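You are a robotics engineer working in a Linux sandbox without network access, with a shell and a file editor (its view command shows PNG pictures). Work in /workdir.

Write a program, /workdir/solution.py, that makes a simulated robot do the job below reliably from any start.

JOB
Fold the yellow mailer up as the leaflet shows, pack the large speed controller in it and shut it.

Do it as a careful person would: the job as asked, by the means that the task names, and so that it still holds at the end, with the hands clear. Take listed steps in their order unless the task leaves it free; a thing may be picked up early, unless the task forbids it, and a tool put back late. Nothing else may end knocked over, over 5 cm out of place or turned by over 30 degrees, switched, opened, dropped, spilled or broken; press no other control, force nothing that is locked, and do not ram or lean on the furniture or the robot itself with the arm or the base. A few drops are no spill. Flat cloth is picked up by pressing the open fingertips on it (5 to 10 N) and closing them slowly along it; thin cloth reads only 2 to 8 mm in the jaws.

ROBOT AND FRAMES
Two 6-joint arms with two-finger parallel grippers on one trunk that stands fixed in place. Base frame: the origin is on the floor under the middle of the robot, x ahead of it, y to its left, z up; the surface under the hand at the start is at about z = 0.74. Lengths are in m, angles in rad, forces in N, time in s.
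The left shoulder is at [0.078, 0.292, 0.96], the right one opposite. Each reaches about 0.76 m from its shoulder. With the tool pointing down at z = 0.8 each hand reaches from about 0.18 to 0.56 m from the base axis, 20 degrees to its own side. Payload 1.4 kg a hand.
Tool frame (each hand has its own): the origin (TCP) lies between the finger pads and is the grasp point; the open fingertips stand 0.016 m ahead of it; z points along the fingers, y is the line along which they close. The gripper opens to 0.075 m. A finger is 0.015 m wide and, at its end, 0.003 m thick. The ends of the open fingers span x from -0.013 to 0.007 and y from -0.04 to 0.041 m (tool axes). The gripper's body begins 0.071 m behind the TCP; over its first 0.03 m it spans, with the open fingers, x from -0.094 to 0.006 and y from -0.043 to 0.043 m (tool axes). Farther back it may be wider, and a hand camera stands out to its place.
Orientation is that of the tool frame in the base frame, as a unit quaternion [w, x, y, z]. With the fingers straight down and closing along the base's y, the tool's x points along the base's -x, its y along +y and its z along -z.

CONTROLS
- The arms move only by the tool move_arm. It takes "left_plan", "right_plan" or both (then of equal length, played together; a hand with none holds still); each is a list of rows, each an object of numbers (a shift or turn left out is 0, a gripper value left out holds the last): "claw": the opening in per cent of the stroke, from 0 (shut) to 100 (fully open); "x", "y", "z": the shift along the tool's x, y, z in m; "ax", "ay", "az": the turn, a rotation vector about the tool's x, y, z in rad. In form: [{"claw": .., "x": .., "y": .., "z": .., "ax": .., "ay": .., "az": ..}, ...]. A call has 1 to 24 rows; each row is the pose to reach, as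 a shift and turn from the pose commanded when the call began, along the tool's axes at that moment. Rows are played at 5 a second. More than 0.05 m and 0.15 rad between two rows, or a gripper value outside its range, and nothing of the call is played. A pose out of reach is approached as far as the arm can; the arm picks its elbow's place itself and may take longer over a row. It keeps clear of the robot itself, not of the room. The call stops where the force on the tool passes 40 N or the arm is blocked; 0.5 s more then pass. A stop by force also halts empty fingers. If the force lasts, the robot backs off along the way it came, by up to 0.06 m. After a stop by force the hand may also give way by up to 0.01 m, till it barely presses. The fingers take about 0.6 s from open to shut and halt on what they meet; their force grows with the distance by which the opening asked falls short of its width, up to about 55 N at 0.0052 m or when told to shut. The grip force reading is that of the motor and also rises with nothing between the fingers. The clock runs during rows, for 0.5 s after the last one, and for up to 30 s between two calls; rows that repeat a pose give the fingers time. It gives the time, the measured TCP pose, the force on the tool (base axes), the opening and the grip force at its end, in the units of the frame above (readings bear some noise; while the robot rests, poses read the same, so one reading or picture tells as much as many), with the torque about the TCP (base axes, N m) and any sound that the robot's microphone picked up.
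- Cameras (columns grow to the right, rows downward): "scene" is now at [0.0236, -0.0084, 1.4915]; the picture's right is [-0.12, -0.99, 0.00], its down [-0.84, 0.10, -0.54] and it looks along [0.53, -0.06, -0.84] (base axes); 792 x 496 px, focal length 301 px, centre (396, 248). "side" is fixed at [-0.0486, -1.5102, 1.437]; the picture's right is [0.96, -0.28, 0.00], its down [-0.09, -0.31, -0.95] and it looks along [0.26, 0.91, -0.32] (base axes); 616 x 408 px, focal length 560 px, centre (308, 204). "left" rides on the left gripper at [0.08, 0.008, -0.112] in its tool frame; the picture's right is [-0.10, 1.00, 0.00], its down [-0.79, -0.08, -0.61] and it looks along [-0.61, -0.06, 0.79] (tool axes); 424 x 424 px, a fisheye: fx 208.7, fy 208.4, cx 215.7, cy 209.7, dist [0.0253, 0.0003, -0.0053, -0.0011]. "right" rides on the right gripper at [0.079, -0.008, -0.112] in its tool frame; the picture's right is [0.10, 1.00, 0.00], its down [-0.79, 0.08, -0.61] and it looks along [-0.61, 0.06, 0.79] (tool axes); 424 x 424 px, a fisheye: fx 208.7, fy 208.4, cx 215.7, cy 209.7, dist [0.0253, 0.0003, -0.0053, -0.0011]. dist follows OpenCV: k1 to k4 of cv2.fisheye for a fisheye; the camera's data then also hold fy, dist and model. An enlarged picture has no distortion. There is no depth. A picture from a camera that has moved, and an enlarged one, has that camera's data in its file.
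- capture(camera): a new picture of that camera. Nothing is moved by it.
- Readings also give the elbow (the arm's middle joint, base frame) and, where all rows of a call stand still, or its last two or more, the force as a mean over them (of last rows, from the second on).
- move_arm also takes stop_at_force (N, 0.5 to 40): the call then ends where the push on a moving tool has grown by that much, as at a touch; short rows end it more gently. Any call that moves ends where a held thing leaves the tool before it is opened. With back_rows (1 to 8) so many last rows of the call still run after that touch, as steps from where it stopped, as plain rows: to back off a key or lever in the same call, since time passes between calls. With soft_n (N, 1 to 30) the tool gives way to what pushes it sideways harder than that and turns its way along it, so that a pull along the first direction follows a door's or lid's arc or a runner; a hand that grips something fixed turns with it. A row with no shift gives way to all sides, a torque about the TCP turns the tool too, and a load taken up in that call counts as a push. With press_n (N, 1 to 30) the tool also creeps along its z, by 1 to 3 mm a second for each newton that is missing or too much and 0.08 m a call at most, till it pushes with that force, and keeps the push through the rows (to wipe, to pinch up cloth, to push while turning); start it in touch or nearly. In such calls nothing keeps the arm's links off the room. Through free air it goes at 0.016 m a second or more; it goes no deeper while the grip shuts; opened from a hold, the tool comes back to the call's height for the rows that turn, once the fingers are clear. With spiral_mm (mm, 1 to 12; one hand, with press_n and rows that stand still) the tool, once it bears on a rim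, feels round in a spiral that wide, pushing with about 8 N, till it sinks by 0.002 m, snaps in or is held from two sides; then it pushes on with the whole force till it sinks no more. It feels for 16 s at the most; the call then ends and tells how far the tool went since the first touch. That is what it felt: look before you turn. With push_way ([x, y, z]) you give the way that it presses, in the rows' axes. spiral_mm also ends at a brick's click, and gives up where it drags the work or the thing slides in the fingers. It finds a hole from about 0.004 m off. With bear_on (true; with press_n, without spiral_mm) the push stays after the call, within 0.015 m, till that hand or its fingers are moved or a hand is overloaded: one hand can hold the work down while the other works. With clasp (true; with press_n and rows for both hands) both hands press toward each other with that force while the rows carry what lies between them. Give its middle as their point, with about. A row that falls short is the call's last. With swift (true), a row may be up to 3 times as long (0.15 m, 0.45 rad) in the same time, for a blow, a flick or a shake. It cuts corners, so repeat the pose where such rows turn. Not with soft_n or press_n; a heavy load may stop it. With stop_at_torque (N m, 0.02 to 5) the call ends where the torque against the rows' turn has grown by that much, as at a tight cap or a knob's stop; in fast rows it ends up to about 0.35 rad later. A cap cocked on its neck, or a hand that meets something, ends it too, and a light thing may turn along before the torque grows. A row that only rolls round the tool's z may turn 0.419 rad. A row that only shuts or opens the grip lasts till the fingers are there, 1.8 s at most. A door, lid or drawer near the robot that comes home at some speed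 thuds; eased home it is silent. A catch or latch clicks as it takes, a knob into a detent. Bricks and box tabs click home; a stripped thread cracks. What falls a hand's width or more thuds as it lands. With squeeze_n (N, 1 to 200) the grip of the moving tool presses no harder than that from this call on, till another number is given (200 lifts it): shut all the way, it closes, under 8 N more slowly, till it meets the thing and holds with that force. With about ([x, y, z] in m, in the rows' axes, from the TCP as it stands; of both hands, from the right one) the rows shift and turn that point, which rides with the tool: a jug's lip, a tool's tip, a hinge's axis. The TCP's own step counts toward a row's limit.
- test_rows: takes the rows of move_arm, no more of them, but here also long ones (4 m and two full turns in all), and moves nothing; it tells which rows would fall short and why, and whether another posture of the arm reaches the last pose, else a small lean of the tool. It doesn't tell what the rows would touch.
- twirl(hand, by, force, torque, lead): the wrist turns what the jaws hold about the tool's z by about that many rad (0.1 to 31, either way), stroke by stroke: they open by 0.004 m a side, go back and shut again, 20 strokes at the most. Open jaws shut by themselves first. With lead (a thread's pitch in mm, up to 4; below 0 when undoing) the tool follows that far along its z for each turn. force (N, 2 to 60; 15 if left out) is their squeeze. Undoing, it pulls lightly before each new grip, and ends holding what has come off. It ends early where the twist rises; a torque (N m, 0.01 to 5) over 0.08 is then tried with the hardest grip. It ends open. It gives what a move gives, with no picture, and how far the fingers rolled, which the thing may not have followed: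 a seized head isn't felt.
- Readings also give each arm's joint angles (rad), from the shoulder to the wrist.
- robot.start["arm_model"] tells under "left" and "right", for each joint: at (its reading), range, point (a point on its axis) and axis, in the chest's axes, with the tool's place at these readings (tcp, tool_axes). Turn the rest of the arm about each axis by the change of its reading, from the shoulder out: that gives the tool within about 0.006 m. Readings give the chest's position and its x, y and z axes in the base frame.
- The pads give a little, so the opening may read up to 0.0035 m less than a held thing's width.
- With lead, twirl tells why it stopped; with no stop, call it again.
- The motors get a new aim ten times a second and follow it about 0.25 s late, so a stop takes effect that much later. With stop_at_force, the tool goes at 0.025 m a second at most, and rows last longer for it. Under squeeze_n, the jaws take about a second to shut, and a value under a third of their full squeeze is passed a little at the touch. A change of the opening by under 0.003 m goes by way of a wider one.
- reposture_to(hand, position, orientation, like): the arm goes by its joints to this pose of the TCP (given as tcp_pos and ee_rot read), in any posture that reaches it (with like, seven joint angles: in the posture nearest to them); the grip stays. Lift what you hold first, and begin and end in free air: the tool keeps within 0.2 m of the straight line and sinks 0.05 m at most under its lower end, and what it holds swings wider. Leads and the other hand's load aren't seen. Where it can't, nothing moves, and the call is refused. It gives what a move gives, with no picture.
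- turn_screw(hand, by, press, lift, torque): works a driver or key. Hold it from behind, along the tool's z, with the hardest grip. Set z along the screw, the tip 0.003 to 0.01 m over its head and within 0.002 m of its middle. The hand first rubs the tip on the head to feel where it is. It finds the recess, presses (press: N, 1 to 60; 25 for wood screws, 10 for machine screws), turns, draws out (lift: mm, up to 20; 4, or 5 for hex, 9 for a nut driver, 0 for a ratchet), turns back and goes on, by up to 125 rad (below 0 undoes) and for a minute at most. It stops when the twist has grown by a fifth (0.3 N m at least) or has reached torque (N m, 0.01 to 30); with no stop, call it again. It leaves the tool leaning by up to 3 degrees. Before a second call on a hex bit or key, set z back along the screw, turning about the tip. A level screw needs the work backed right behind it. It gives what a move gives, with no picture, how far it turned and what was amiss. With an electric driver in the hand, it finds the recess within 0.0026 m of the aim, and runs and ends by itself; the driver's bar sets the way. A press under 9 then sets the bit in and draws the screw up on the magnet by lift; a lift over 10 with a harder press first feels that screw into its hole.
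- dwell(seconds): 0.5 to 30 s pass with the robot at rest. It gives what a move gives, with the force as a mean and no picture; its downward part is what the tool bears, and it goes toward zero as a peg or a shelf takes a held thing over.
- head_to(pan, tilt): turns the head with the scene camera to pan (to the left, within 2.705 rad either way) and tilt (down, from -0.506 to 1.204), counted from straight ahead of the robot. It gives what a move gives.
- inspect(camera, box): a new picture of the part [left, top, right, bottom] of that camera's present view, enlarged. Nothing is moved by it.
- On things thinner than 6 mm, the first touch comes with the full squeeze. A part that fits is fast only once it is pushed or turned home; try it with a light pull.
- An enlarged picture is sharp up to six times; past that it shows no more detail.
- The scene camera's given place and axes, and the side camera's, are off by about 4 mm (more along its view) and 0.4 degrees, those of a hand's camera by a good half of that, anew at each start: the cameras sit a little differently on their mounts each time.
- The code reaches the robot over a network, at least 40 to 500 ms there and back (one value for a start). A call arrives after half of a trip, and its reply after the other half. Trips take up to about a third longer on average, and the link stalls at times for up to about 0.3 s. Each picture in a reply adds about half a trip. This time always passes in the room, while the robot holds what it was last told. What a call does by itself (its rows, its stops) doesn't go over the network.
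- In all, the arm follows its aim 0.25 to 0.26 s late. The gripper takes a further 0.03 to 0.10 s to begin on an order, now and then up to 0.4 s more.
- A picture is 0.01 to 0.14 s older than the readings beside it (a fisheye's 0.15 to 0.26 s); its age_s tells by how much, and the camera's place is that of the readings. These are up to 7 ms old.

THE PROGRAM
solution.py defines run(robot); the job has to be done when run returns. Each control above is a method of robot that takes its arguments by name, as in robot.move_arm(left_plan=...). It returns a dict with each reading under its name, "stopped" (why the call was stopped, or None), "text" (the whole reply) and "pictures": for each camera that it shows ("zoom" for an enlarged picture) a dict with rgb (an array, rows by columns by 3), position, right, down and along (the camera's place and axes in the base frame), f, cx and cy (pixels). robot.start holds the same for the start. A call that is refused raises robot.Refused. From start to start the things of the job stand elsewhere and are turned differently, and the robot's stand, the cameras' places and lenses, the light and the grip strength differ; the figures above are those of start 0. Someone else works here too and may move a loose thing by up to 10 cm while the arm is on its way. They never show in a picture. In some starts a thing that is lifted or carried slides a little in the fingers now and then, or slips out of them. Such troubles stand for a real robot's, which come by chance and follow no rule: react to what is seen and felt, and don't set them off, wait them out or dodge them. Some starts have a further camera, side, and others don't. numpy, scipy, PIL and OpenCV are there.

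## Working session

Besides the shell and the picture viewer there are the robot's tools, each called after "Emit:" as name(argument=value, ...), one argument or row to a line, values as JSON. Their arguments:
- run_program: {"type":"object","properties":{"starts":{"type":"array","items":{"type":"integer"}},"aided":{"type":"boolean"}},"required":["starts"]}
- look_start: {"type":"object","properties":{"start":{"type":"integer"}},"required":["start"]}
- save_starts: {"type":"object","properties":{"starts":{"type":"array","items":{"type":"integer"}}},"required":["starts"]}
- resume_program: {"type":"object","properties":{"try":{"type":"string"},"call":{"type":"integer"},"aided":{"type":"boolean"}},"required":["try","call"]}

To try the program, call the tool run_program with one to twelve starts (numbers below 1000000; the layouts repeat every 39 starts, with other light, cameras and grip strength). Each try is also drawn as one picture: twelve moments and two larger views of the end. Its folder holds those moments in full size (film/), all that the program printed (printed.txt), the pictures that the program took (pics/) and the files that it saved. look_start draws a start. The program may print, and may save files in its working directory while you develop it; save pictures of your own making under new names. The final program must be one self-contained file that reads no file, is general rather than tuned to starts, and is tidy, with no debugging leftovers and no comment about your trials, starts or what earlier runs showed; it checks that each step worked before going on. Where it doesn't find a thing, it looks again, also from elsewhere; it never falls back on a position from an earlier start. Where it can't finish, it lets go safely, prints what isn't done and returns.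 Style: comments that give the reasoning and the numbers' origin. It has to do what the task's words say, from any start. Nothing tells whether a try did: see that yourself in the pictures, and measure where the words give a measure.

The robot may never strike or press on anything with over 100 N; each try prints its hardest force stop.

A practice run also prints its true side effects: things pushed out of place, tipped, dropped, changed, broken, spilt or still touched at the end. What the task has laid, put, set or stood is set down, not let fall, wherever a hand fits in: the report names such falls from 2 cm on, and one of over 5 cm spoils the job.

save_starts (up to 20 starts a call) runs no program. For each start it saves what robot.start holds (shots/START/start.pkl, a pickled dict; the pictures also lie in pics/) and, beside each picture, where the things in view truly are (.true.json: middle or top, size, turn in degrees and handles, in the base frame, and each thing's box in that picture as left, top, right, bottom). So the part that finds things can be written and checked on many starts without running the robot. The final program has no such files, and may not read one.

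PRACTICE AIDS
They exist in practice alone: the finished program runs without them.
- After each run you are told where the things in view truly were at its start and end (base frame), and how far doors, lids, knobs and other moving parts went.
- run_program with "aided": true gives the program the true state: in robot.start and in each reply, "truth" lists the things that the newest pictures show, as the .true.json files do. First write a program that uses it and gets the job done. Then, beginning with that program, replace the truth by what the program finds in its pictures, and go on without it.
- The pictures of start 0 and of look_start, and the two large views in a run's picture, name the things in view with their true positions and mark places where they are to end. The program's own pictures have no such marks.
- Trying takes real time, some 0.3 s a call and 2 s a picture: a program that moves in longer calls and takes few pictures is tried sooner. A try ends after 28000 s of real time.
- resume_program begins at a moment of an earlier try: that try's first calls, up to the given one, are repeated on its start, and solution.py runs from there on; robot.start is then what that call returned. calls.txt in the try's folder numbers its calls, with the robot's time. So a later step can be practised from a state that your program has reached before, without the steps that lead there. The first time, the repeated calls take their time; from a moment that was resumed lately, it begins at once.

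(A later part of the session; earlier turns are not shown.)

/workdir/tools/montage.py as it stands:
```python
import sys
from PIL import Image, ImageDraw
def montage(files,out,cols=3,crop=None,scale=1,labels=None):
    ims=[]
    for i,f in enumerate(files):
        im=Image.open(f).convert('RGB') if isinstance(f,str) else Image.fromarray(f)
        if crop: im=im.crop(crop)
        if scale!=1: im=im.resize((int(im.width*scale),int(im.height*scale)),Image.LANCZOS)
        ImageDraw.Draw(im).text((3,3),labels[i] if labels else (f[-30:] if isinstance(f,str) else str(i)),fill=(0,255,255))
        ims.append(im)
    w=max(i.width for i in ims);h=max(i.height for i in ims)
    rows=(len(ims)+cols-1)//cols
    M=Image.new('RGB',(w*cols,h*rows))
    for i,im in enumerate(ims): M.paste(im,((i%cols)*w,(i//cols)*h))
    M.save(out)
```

View /workdir/view/a.png

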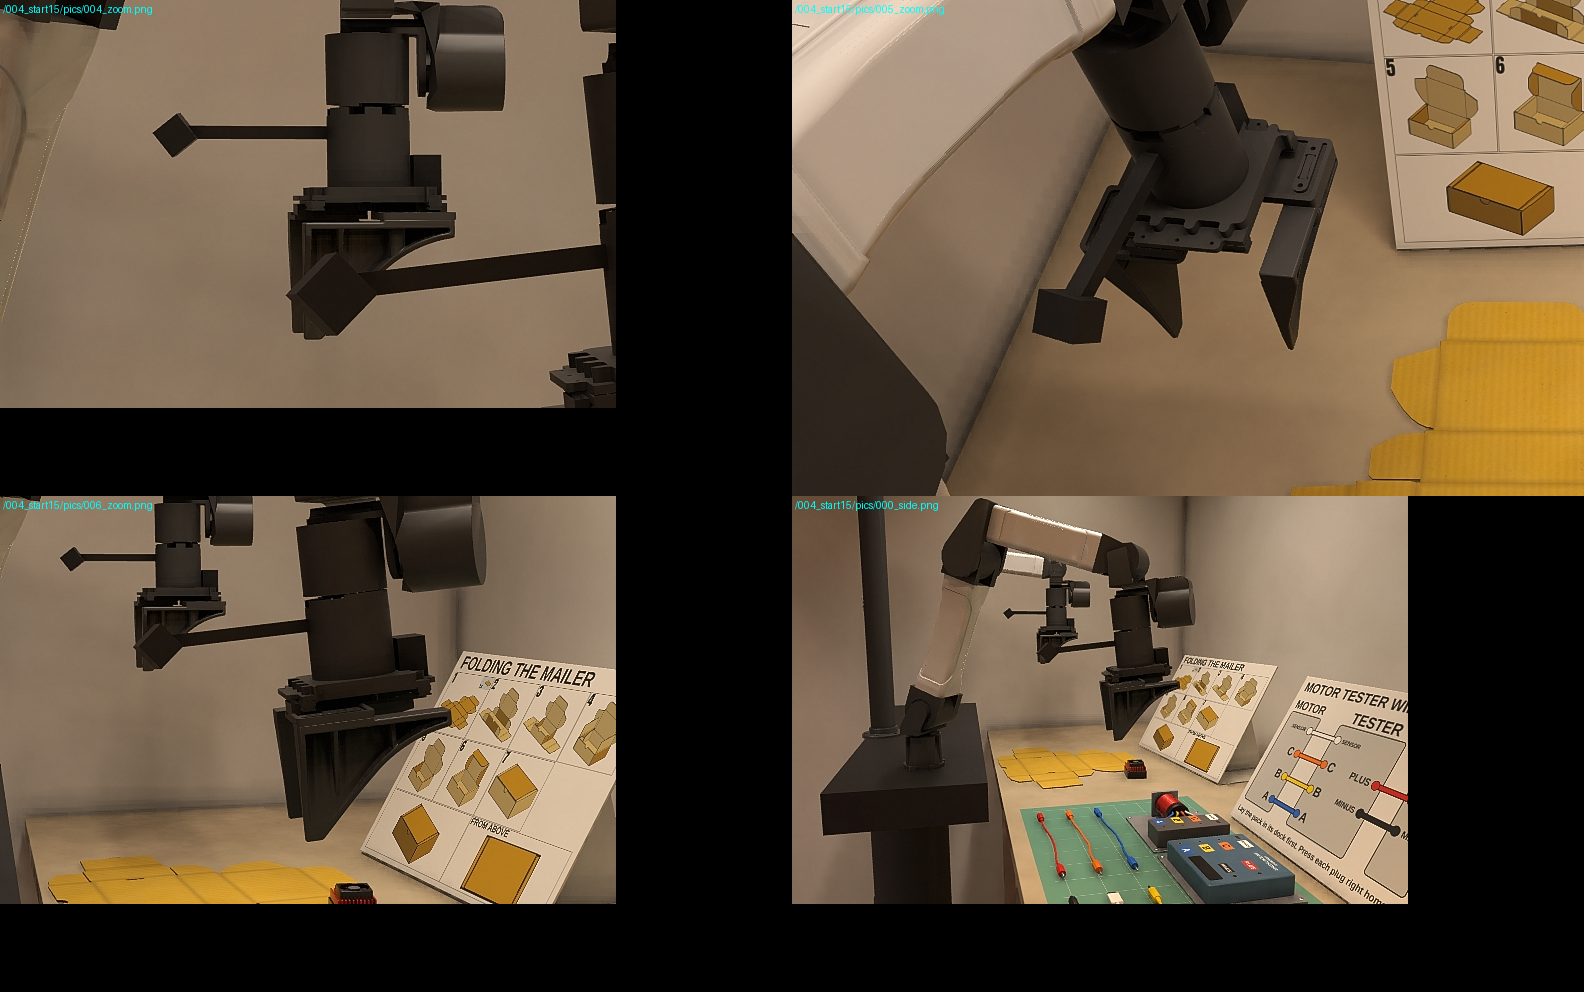

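View /workdir/view/b.png

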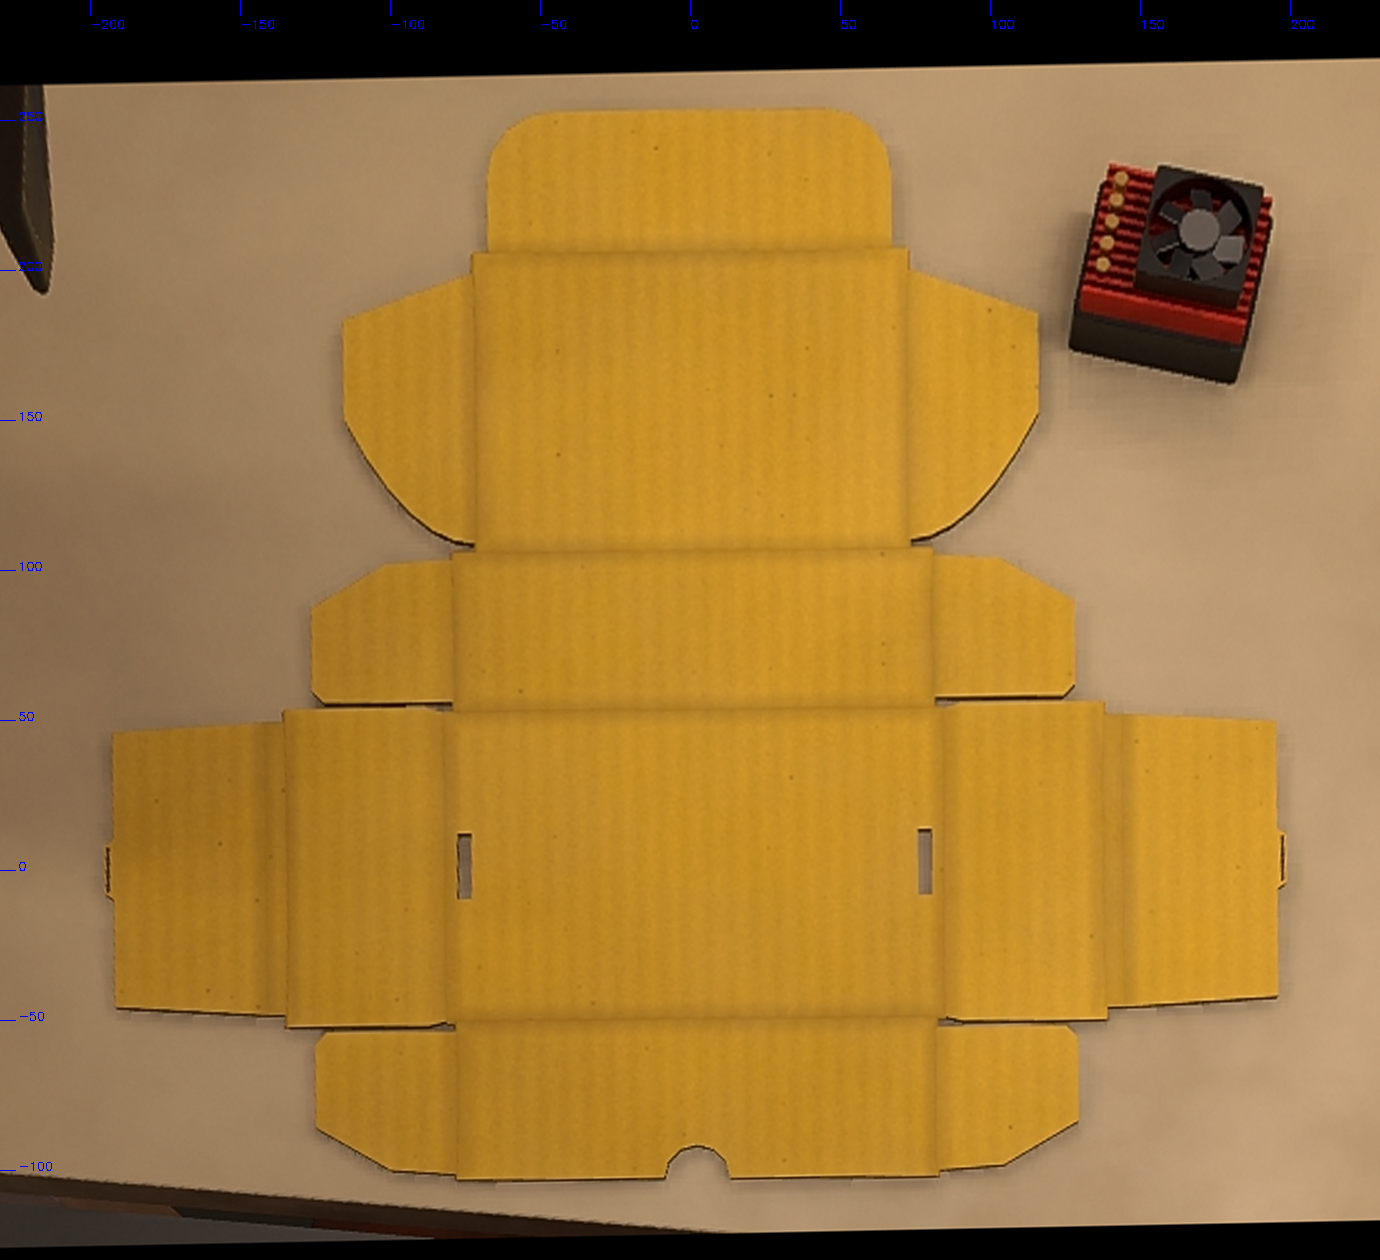

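View /workdir/view/c.png

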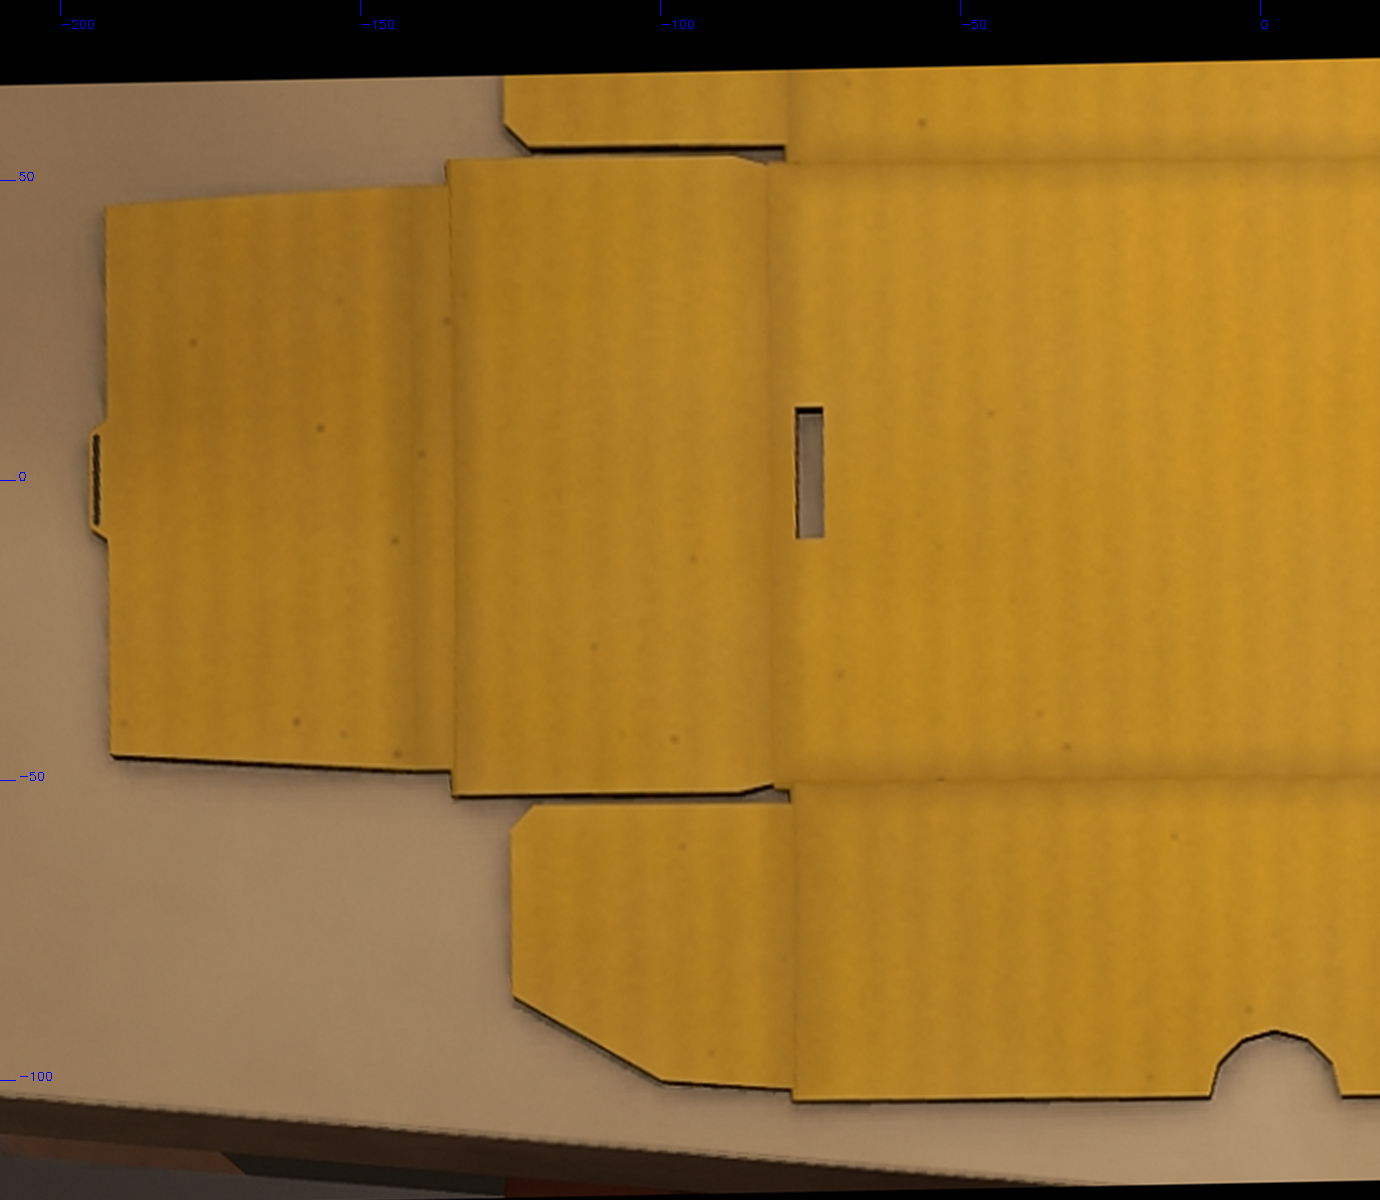

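View /workdir/runs/004_start15/film.png

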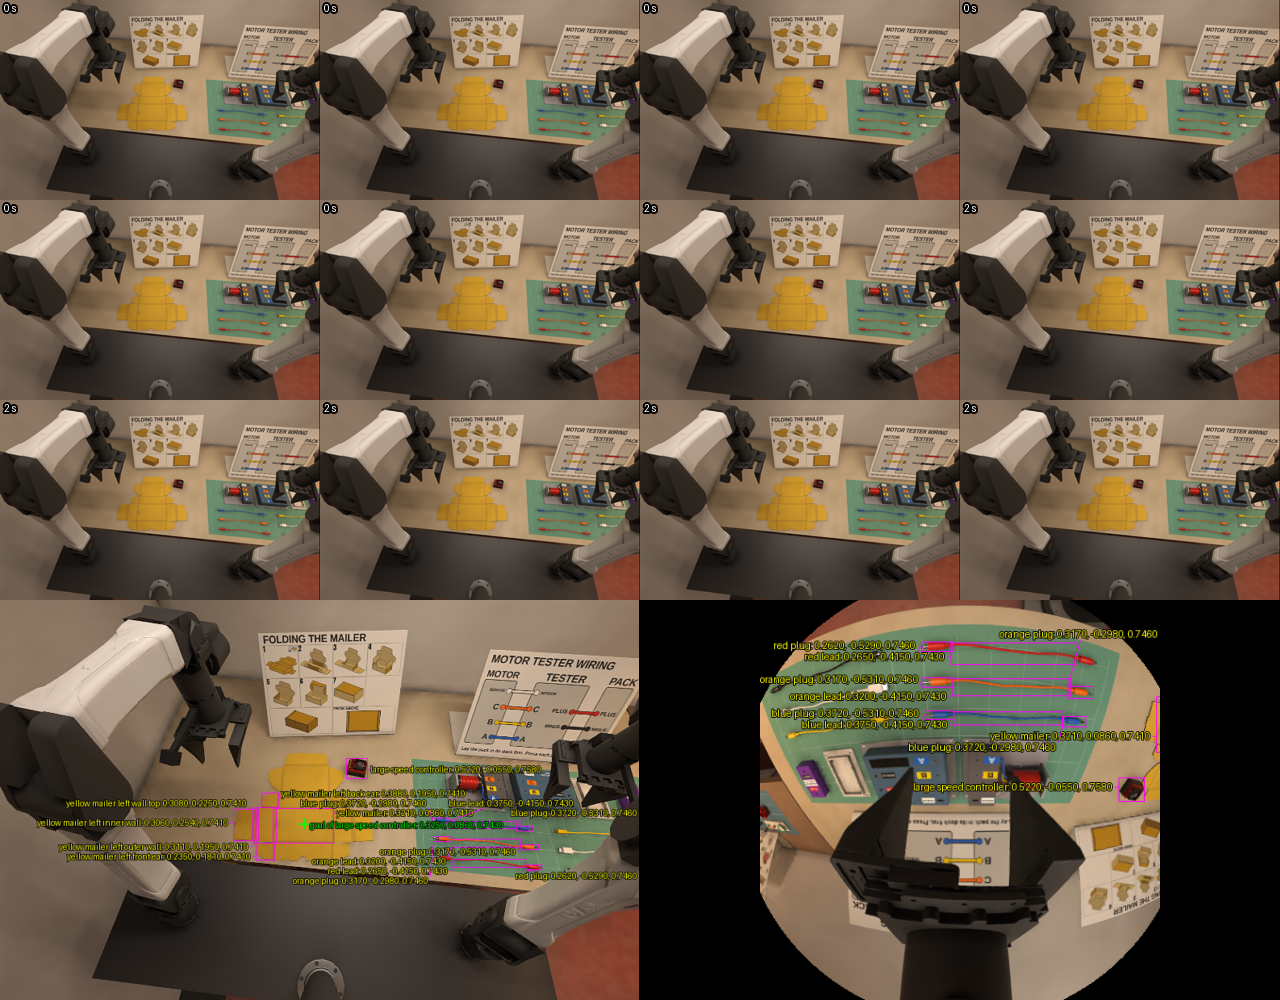

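```bash
cd /workdir; mkdir -p exp; cat > exp/base0.py <<'E'
import numpy as np, json, time, pickle, os
from scipy.spatial.transform import Rotation as Rot
np.set_printoptions(precision=4,suppress=True,linewidth=200)
def quat(q): return Rot.from_quat([q[1],q[2],q[3],q[0]]).as_matrix()
def rv(v): return Rot.from_rotvec(v).as_matrix()
def Rz(d): return rv([0,0,np.radians(d)])
def Ry(d): return rv([0,np.radians(d),0])
def Rx(d): return rv([np.radians(d),0,0])
DOWN=np.diag([-1.,1,-1])
class B:
    def __init__(s,robot):
        s.r=robot; s.last=robot.start; s.log=[]
        s.cmd={h:(np.array(robot.start[h+'_tcp_pos']),quat(robot.start[h+'_ee_rot'])) for h in('left','right')}
    def go(s,n=None,hold=0,kw={},**t):
        if n is None:
            n=1
            for h,g in t.items():
                p0,R0=s.cmd[h]
                n=max(n,int(np.linalg.norm(np.array(g[0])-p0)/0.03)+1,int(Rot.from_matrix(R0.T@g[1]).magnitude()/0.12)+1)
        plans={}
        for h,g in t.items():
            p0,R0=s.cmd[h];d=R0.T@(np.array(g[0])-p0);w=Rot.from_matrix(R0.T@g[1]).as_rotvec()
            rows=[]
            for i in range(1,n+1+hold):
                f=min(1,i/n)
                row=dict(zip(('x','y','z','ax','ay','az'),map(float,np.r_[d*f,w*f])))
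                if len(g)>2: row['claw']=g[2]
                rows.append(row)
            plans[h+'_plan']=rows; s.cmd[h]=(np.array(g[0],float),g[1])
        t0=time.time()
        r=s.r.move_arm(**plans,**kw); s.last=r
        s.log.append(dict(cmd=dict(s.cmd),r={k:v for k,v in r.items() if k!='pictures'}))
        for h in t:
            print(h[0],'t',r['clock'],'err',np.round((np.array(r[h+'_tcp_pos'])-s.cmd[h][0])*1000,1),'rot',np.round(np.degrees(Rot.from_matrix(quat(r[h+'_ee_rot'])@s.cmd[h][1].T).as_rotvec()),2),'F',r[h+'_contact_force'],r['stopped'],list(r['pictures']),round(time.time()-t0,1))
        return r
    def zoom(s,cn,p,rad):
        cs=s.r.start['pictures'][cn];H,W=cs['rgb'].shape[:2]
        P=np.array(p)-cs['position']
        d=P@cs['along'];u=cs['cx']+cs['f']*(P@cs['right'])/d;v=cs['cy']+cs['f']*(P@cs['down'])/d
        r=rad*cs['f']/d
        return s.r.inspect(camera=cn,box=[max(0,int(u-r)),max(0,int(v-r)),min(W,int(u+r)),min(H,int(v+r))])
E
cat exp/base0.py - > solution.py <<'E'
def run(robot):
    b=B(robot)
    print(os.getcwd())
    p=np.array([0.33,-0.25,1.0])
    cs=robot.start['pictures']['side']
    v=p-cs['position'];v/=np.linalg.norm(v)
    def face(yaw):
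        # tool axes squarely to the side camera
        z=np.array([0,0,-1.]);z-=v*(z@v);z/=np.linalg.norm(z)
        return np.c_[np.cross(v,z),v,z]@Rz(yaw)
    r=b.go(right=(p,face(0),0),left=([0.3,0.3,0.95],DOWN));print(r['text'])
    t0=time.time();b.zoom('side',p+[0.03,0,0.05],0.1);print('pic',time.time()-t0)
    b.zoom('side',p+[0.0,0,0.0],0.04)
    robot.capture(camera='right')
    robot.inspect(camera='right',box=[150,120,280,250])
    b.go(right=(p,face(-90),0))
    b.zoom('side',p+[0.0,0,0.05],0.1)
    b.zoom('side',p+[0.0,0,0.0],0.04)
    b.go(right=(p,face(-90),100))
    b.zoom('side',p+[0.0,0,0.05],0.1)
    b.go(right=([0.3,-0.3,0.95],DOWN,100))
    q=np.array([0.32,0.15,0.82])
    b.go(left=(q,DOWN))
    for ax in range(3):
        for d in (20,0,-20,0,2,4,6,8,6,4,2,0):
            e=np.zeros(3);e[ax]=d/1000
            print(ax,d,end=' ');b.go(left=(q+e,DOWN))
    r=robot.inspect(camera='left',box=[0,0,424,424]);print(r['text'],{k:(v if k!='rgb' else v.shape) for k,v in r['pictures']['zoom'].items()})
    r=robot.inspect(camera='left',box=[60,20,370,330]);print(r['text'],{k:(v if k!='rgb' else v.shape) for k,v in r['pictures']['zoom'].items()})
    print(robot.test_rows(left_plan=[dict(x=-0.2),dict(x=-0.4),dict(az=2.5)])['text'])
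    pickle.dump(b.log,open('log.pkl','wb'))
E
```

```text
(no output)
```

Emit:
run_program(
  starts=[15],
  aided=true,
)

```text
start 15: the program ran to its end; ended at 47 s after 51 calls; force stops 0; side effects: none; picture: runs/005_start15/film.png
truly, at the start (base frame, m): yellow mailer middle [0.321, 0.086, 0.741], turned -85.0 degrees; large speed controller middle [0.522, -0.055, 0.758], turned 83.0 degrees; yellow mailer inside top [0.325, 0.086, 0.743], turned -85.0 degrees; blue plug middle [0.372, -0.531, 0.746], turned -180.0 degrees; orange plug middle [0.317, -0.531, 0.746], turned -180.0 degrees; blue lead middle [0.375, -0.415, 0.743]; orange lead middle [0.32, -0.415, 0.743]; red plug middle [0.262, -0.529, 0.746], turned -180.0 degrees; red lead middle [0.265, -0.415, 0.743]; yellow mailer left inner wall middle [0.306, 0.254, 0.741], turned to -0.0 degrees (shut 90.0, open 0.0); yellow mailer left wall top middle [0.308, 0.225, 0.741], turned to -0.0 degrees (shut 90.0, open 0.0); yellow mailer left outer wall middle [0.311, 0.195, 0.741], turned to -0.0 degrees (shut 90.0, open 0.0); yellow mailer left back ear middle [0.388, 0.195, 0.741], turned to 0.0 degrees (shut 90.0, open 0.0); blue plug middle [0.372, -0.298, 0.746], turned 0.0 degrees; orange plug middle [0.317, -0.298, 0.746], turned 0.0 degrees; yellow mailer left front ear middle [0.235, 0.181, 0.741], turned to -0.0 degrees (shut 90.0, open 0.0)
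truly, at the end (base frame, m): yellow mailer middle [0.321, 0.086, 0.741], turned -85.0 degrees; large speed controller middle [0.522, -0.055, 0.758], turned 83.0 degrees; yellow mailer inside top [0.325, 0.086, 0.743], turned -85.0 degrees; yellow mailer left outer wall middle [0.311, 0.195, 0.741], turned to -0.0 degrees (shut 90.0, open 0.0); yellow mailer left wall top middle [0.308, 0.225, 0.741], turned to -0.0 degrees (shut 90.0, open 0.0); yellow mailer left back ear middle [0.388, 0.195, 0.741], turned to 0.0 degrees (shut 90.0, open 0.0); yellow mailer left front ear middle [0.235, 0.181, 0.741], turned to -0.0 degrees (shut 90.0, open 0.0); yellow mailer left inner wall middle [0.306, 0.254, 0.741], turned to -0.0 degrees (shut 90.0, open 0.0); yellow mailer back wall middle [0.399, 0.093, 0.741], turned to -0.0 degrees (shut 90.0, open 0.0); yellow mailer front wall middle [0.244, 0.079, 0.741], turned to 0.0 degrees (shut 90.0, open 0.0); yellow mailer left lid wing middle [0.467, 0.191, 0.741], turned to 0.0 degrees (shut 90.0, open 0.0); yellow mailer lid middle [0.475, 0.1, 0.741], turned to -0.0 degrees (shut 90.0, open 0.0); yellow mailer right outer wall middle [0.331, -0.024, 0.741], turned to -0.0 degrees (shut 90.0, open 0.0); yellow mailer right back ear middle [0.407, -0.009, 0.741], turned to 0.0 degrees (shut 90.0, open 0.0); orange plug middle [0.317, -0.298, 0.746], turned 0.0 degrees; yellow mailer right front ear middle [0.254, -0.023, 0.741], turned to -0.0 degrees (shut 90.0, open 0.0)
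truly, parts that move: yellow mailer left inner wall turns from 90 (shut) to 0 (open) degrees: -0 at the start, -0 to -0 on the way, -0 at the end; yellow mailer left wall top turns from 90 (shut) to 0 (open) degrees: -0 at the start, -0 to -0 on the way, -0 at the end; yellow mailer left outer wall turns from 90 (shut) to 0 (open) degrees: -0 at the start, -0 to -0 on the way, -0 at the end; yellow mailer left back ear turns from 90 (shut) to 0 (open) degrees: 0 at the start, 0 to 0 on the way, 0 at the end; yellow mailer left front ear turns from 90 (shut) to 0 (open) degrees: -0 at the start, -0 to -0 on the way, -0 at the end; yellow mailer left lid wing turns from 90 (shut) to 0 (open) degrees: 0 at the start, 0 to 0 on the way, 0 at the end; yellow mailer right inner wall turns from 90 (shut) to 0 (open) degrees: -0 at the start, -0 to -0 on the way, -0 at the end; yellow mailer front wall turns from 90 (shut) to 0 (open) degrees: 0 at the start, 0 to 0 on the way, 0 at the end
[ 4.  -5.7  0.1] rot [-0.34 -0.46  0.34] F [1.4, -2.0, 0.1] None [] 0.9
1 4 l t 30.5 err [ 4.2 -5.2 -0.5] rot [-0.23 -0.34  0.34] F [1.6, -1.9, 0.7] None [] 0.5
1 6 l t 31.4 err [ 3.8 -5.2 -1.2] rot [-0.11 -0.23  0.34] F [2.6, -1.8, 0.8] None [] 0.5
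1 8 l t 32.2 err [ 1.9 -5.3 -2. ] rot [0.11 0.11 0.34] F [1.4, -0.9, -1.0] None [] 0.4
1 6 l t 33.1 err [ 1.8 -3.2 -2. ] rot [0.11 0.11 0.34] F [2.4, -1.9, -0.9] None [] 0.6
1 4 l t 34.0 err [ 1.5 -1.6 -2. ] rot [0.11 0.11 0.23] F [2.5, -1.2, -0.7] None [] 0.6
1 2 l t 35.0 err [ 1.3 -0.1 -2.1] rot [0.11 0.23 0.11] F [2.6, -0.8, -0.1] None [] 1.0
1 0 l t 35.9 err [ 1.   1.4 -2.1] rot [0.11 0.23 0.  ] F [1.3, 0.1, -1.1] None [] 0.6
2 20 l t 36.8 err [ -3.8   3.9 -13.1] rot [0.46 1.15 0.  ] F [-0.2, 0.8, -2.4] None [] 0.5
2 0 l t 37.6 err [-0.7  2.4  6.6] rot [0.23 0.34 0.  ] F [0.1, 0.0, 1.0] None [] 0.6
2 -20 l t 38.5 err [0.  2.2 9.9] rot [0.11 0.34 0.11] F [-0.7, 0.5, 1.4] None [] 0.5
2 0 l t 39.4 err [-0.8  2.7 -9. ] rot [0.23 0.46 0.  ] F [0.4, 0.5, -1.9] None [] 0.5
2 2 l t 40.3 err [ -3.6   3.5 -10.2] rot [0.46 1.03 0.  ] F [-0.2, 0.4, -2.2] None [] 0.9
2 4 l t 41.2 err [ -4.7   3.9 -11.7] rot [0.57 1.26 0.  ] F [0.3, 0.4, -2.2] None [] 0.4
2 6 l t 42.1 err [ -4.7   4.3 -12.5] rot [0.69 1.49 0.  ] F [0.2, 0.6, -3.1] None [] 0.6
2 8 l t 43.0 err [ -5.4   4.1 -13.1] rot [0.69 1.6  0.  ] F [0.2, 0.2, -3.3] None [] 0.5
2 6 l t 43.9 err [ -5.4   3.9 -10.7] rot [0.69 1.49 0.  ] F [0.5, 1.2, -2.6] None [] 0.6
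2 4 l t 44.9 err [-5.2  3.7 -8.8] rot [0.69 1.49 0.  ] F [-0.4, 1.4, -0.8] None [] 0.5
2 2 l t 45.7 err [-4.9  4.  -6.9] rot [0.69 1.38 0.  ] F [-0.5, 0.1, -2.0] None [] 0.8
2 0 l t 46.6 err [-4.5  4.  -5. ] rot [0.57 1.26 0.  ] F [-0.5, 0.2, -1.3] None [] 0.5
0.47 times; it has an f, cx and cy of its own {'position': array([0.238 , 0.1604, 0.9289]), 'right': array([0.0978, 0.9952, 0.0098]), 'down': array([ 0.8021, -0.0846,  0.5911]), 'along': array([ 0.5891, -0.05  , -0.8065]), 'f': 98.8, 'cx': 211.8, 'cy': 211.8, 'age_s': 0.213, 'rgb': (424, 424, 3)}
0.47 times; it has an f, cx and cy of its own {'position': array([0.238 , 0.1604, 0.9289]), 'right': array([0.0978, 0.9952, 0.0098]), 'down': array([ 0.8021, -0.0846,  0.5912]), 'along': array([ 0.5892, -0.05  , -0.8065]), 'f': 98.8, 'cx': 211.8, 'cy': 211.8, 'age_s': 0.214, 'rgb': (424, 424, 3)}
left hand would fall short: row 2, 3 (row 2: joint 4 at its end (1 is at the shoulder); short by 0.2 m and 0.0 rad; another posture of the arm reaches the last pose)
```

```bash
cd /workdir; head -52 runs/005_start15/printed.txt; ls runs/005_start15 runs/005_start15/pics; python3 -c "
import sys,glob,cv2; sys.path.insert(0,'tools')
from montage import *
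import numpy as np
fs=[f for f in sorted(glob.glob('runs/005_start15/pics/*.png')) if '000_' not in f]
ims=[(255*(cv2.imread(f)[...,::-1]/255.)**0.6).astype('u1') for f in fs]
montage(ims,'view/a.png',3,labels=fs)"
```

```text
/workdir/runs/005_start15
r t 2.2 err [ 3.   1.8 -6.5] rot [1.59 0.34 2.38] F [-1.5, 0.0, -1.6] None [] 1.2
l t 2.2 err [-2.8 -1.2 -0.9] rot [0.57 2.29 0.57] F [3.5, -0.7, 1.5] None [] 1.2
clock: 2.2
left_tcp_pos: [0.2972, 0.2988, 0.9491]
left_ee_rot: [-0.02, -0.005, 1.0, 0.005]
left_contact_force: [3.5, -0.7, 1.5]
left_torque: [0.01, 0.09, 0.03]
left_width: 0.0751
left_grasp_force: 0.1
left_joint angles: [0.007, 0.08, 0.0, 1.873, 1.229, 1.58, 0.019]
left_elbow: [0.1012, 0.3009, 1.2232]
right_tcp_pos: [0.333, -0.2482, 0.9935]
right_ee_rot: [-0.008, 0.071, 0.997, -0.039]
right_contact_force: [-1.5, 0.0, -1.6]
right_torque: [0.04, -0.09, 0.04]
right_width: 0.0
right_grasp_force: 39.0
right_joint angles: [0.18, 0.216, 0.0, 1.536, 1.424, 1.642, 0.325]
right_elbow: [0.136, -0.2859, 1.2186]
left joints allow a turn about the tool's z of: [2.094, -2.094]
right joints allow a turn about the tool's z of: [1.745, -2.618]
chest position: [-0.0001, 0.0, 0.96]
chest axes: [[1.0, 0.0, 0.0], [0.0, 1.0, 0.0], [0.0, 0.0, 1.0]]
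head pan, tilt: [0.106, 1.087]
pic 0.66070556640625
r t 6.9 err [ 6.3  4.2 -2.7] rot [ 0.63 -0.22 -1.79] F [3.8, 1.6, 2.2] None [] 2.4
r t 8.9 err [ 4.9  3.4 -3.3] rot [ 0.73 -0.12 -1.14] F [3.8, 1.6, 2.2] None [] 1.0
r t 12.3 err [-2.7 -4.3  0.3] rot [-1.15  2.06  2.18] F [2.9, 0.1, 0.8] None [] 1.8
l t 14.4 err [-8.6  8.2  3.3] rot [ 0.69  1.49 -1.03] F [-1.0, 2.3, 0.5] None [] 1.6
0 20 l t 15.2 err [-3.8 -0.5  2.7] rot [-0.34 -0.57  0.  ] F [-4.0, 1.3, 1.4] None [] 0.5
0 0 l t 16.1 err [-1.9  5.5 -6.1] rot [ 0.92  1.95 -0.23] F [3.4, -0.5, -1.4] None [] 0.5
0 -20 l t 17.0 err [-3.   5.  -3.6] rot [ 1.03  2.18 -0.57] F [3.9, -1.3, -1.3] None [] 0.5
0 0 l t 17.9 err [-4.5 -1.4  2.9] rot [-0.34 -0.46  0.11] F [-2.6, 0.6, 0.7] None [] 0.6
0 2 l t 18.8 err [-4.5 -1.4  2.3] rot [-0.23 -0.46  0.23] F [-4.0, 1.0, 0.9] None [] 1.0
0 4 l t 19.7 err [-5.1 -0.7  1.2] rot [-0.23 -0.46  0.34] F [-4.2, 0.8, 1.1] None [] 0.5
0 6 l t 20.6 err [-3.3 -1.8  1.5] rot [-0.34 -0.57  0.34] F [-4.1, 1.4, 0.2] None [] 0.5
0 8 l t 21.5 err [-2.6 -2.   1.4] rot [-0.46 -0.8   0.34] F [-4.3, 1.1, 0.2] None [] 0.5
0 6 l t 22.3 err [-0.4 -2.2  1.5] rot [-0.46 -0.8   0.34] F [-2.8, -0.1, 0.4] None [] 0.5
0 4 l t 23.2 err [ 1.6 -2.4  1.6] rot [-0.46 -0.92  0.34] F [-1.1, 0.4, -0.4] None [] 0.5
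0 2 l t 24.2 err [ 3.5 -2.5  1.4] rot [-0.46 -0.92  0.34] F [-1.1, -0.2, 1.1] None [] 1.1
0 0 l t 25.1 err [ 5.3 -2.7  1.4] rot [-0.46 -0.92  0.34] F [0.8, -0.4, -0.2] None [] 0.4
1 20 l t 26.0 err [ 1.  -1.9 -4.1] rot [0.34 0.8  1.03] F [2.8, -0.5, -0.4] None [] 0.6
1 0 l t 26.9 err [-4.   5.7 -3.2] rot [ 0.34  0.69 -0.92] F [-2.1, 0.8, -0.8] None [] 0.6
1 -20 l t 27.8 err [3.  1.6 4.1] rot [-0.8  -1.37 -1.15] F [-3.2, 1.7, 0.3] None [] 0.7
1 0 l t 28.6 err [ 4.7 -6.   0.8] rot [-0.34 -0.69  0.69] F [1.9, -1.8, 0.1] None [] 0.5
1 2 l t 29.5 err [ 4.  -5.7  0.1] rot [-0.34 -0.46  0.34] F [1.4, -2.0, 0.1] None [] 0.9
1 4 l t 30.5 err [ 4.2 -5.2 -0.5] rot [-0.23 -0.34  0.34] F [1.6, -1.9, 0.7] None [] 0.5
1 6 l t 31.4 err [ 3.8 -5.2 -1.2] rot [-0.11 -0.23  0.34] F [2.6, -1.8, 0.8] None [] 0.5
1 8 l t 32.2 err [ 1.9 -5.3 -2. ] rot [0.11 0.11 0.34] F [1.4, -0.9, -1.0] None [] 0.4
1 6 l t 33.1 err [ 1.8 -3.2 -2. ] rot [0.11 0.11 0.34] F [2.4, -1.9, -0.9] None [] 0.6
1 4 l t 34.0 err [ 1.5 -1.6 -2. ] rot [0.11 0.11 0.23] F [2.5, -1.2, -0.7] None [] 0.6
runs/005_start15:
calls.txt
film
film.png
log.pkl
pics
printed.txt
solution.py

runs/005_start15/pics:
000_left.json
000_left.png
000_right.json
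000_right.png
000_scene.json
000_scene.png
000_side.json
000_side.png
002_zoom.json
002_zoom.png
003_zoom.json
003_zoom.png
004_right.json
004_right.png
005_zoom.json
005_zoom.png
008_zoom.json
008_zoom.png
009_zoom.json
009_zoom.png
011_zoom.json
011_zoom.png
057_zoom.json
057_zoom.png
058_zoom.json
058_zoom.png
```

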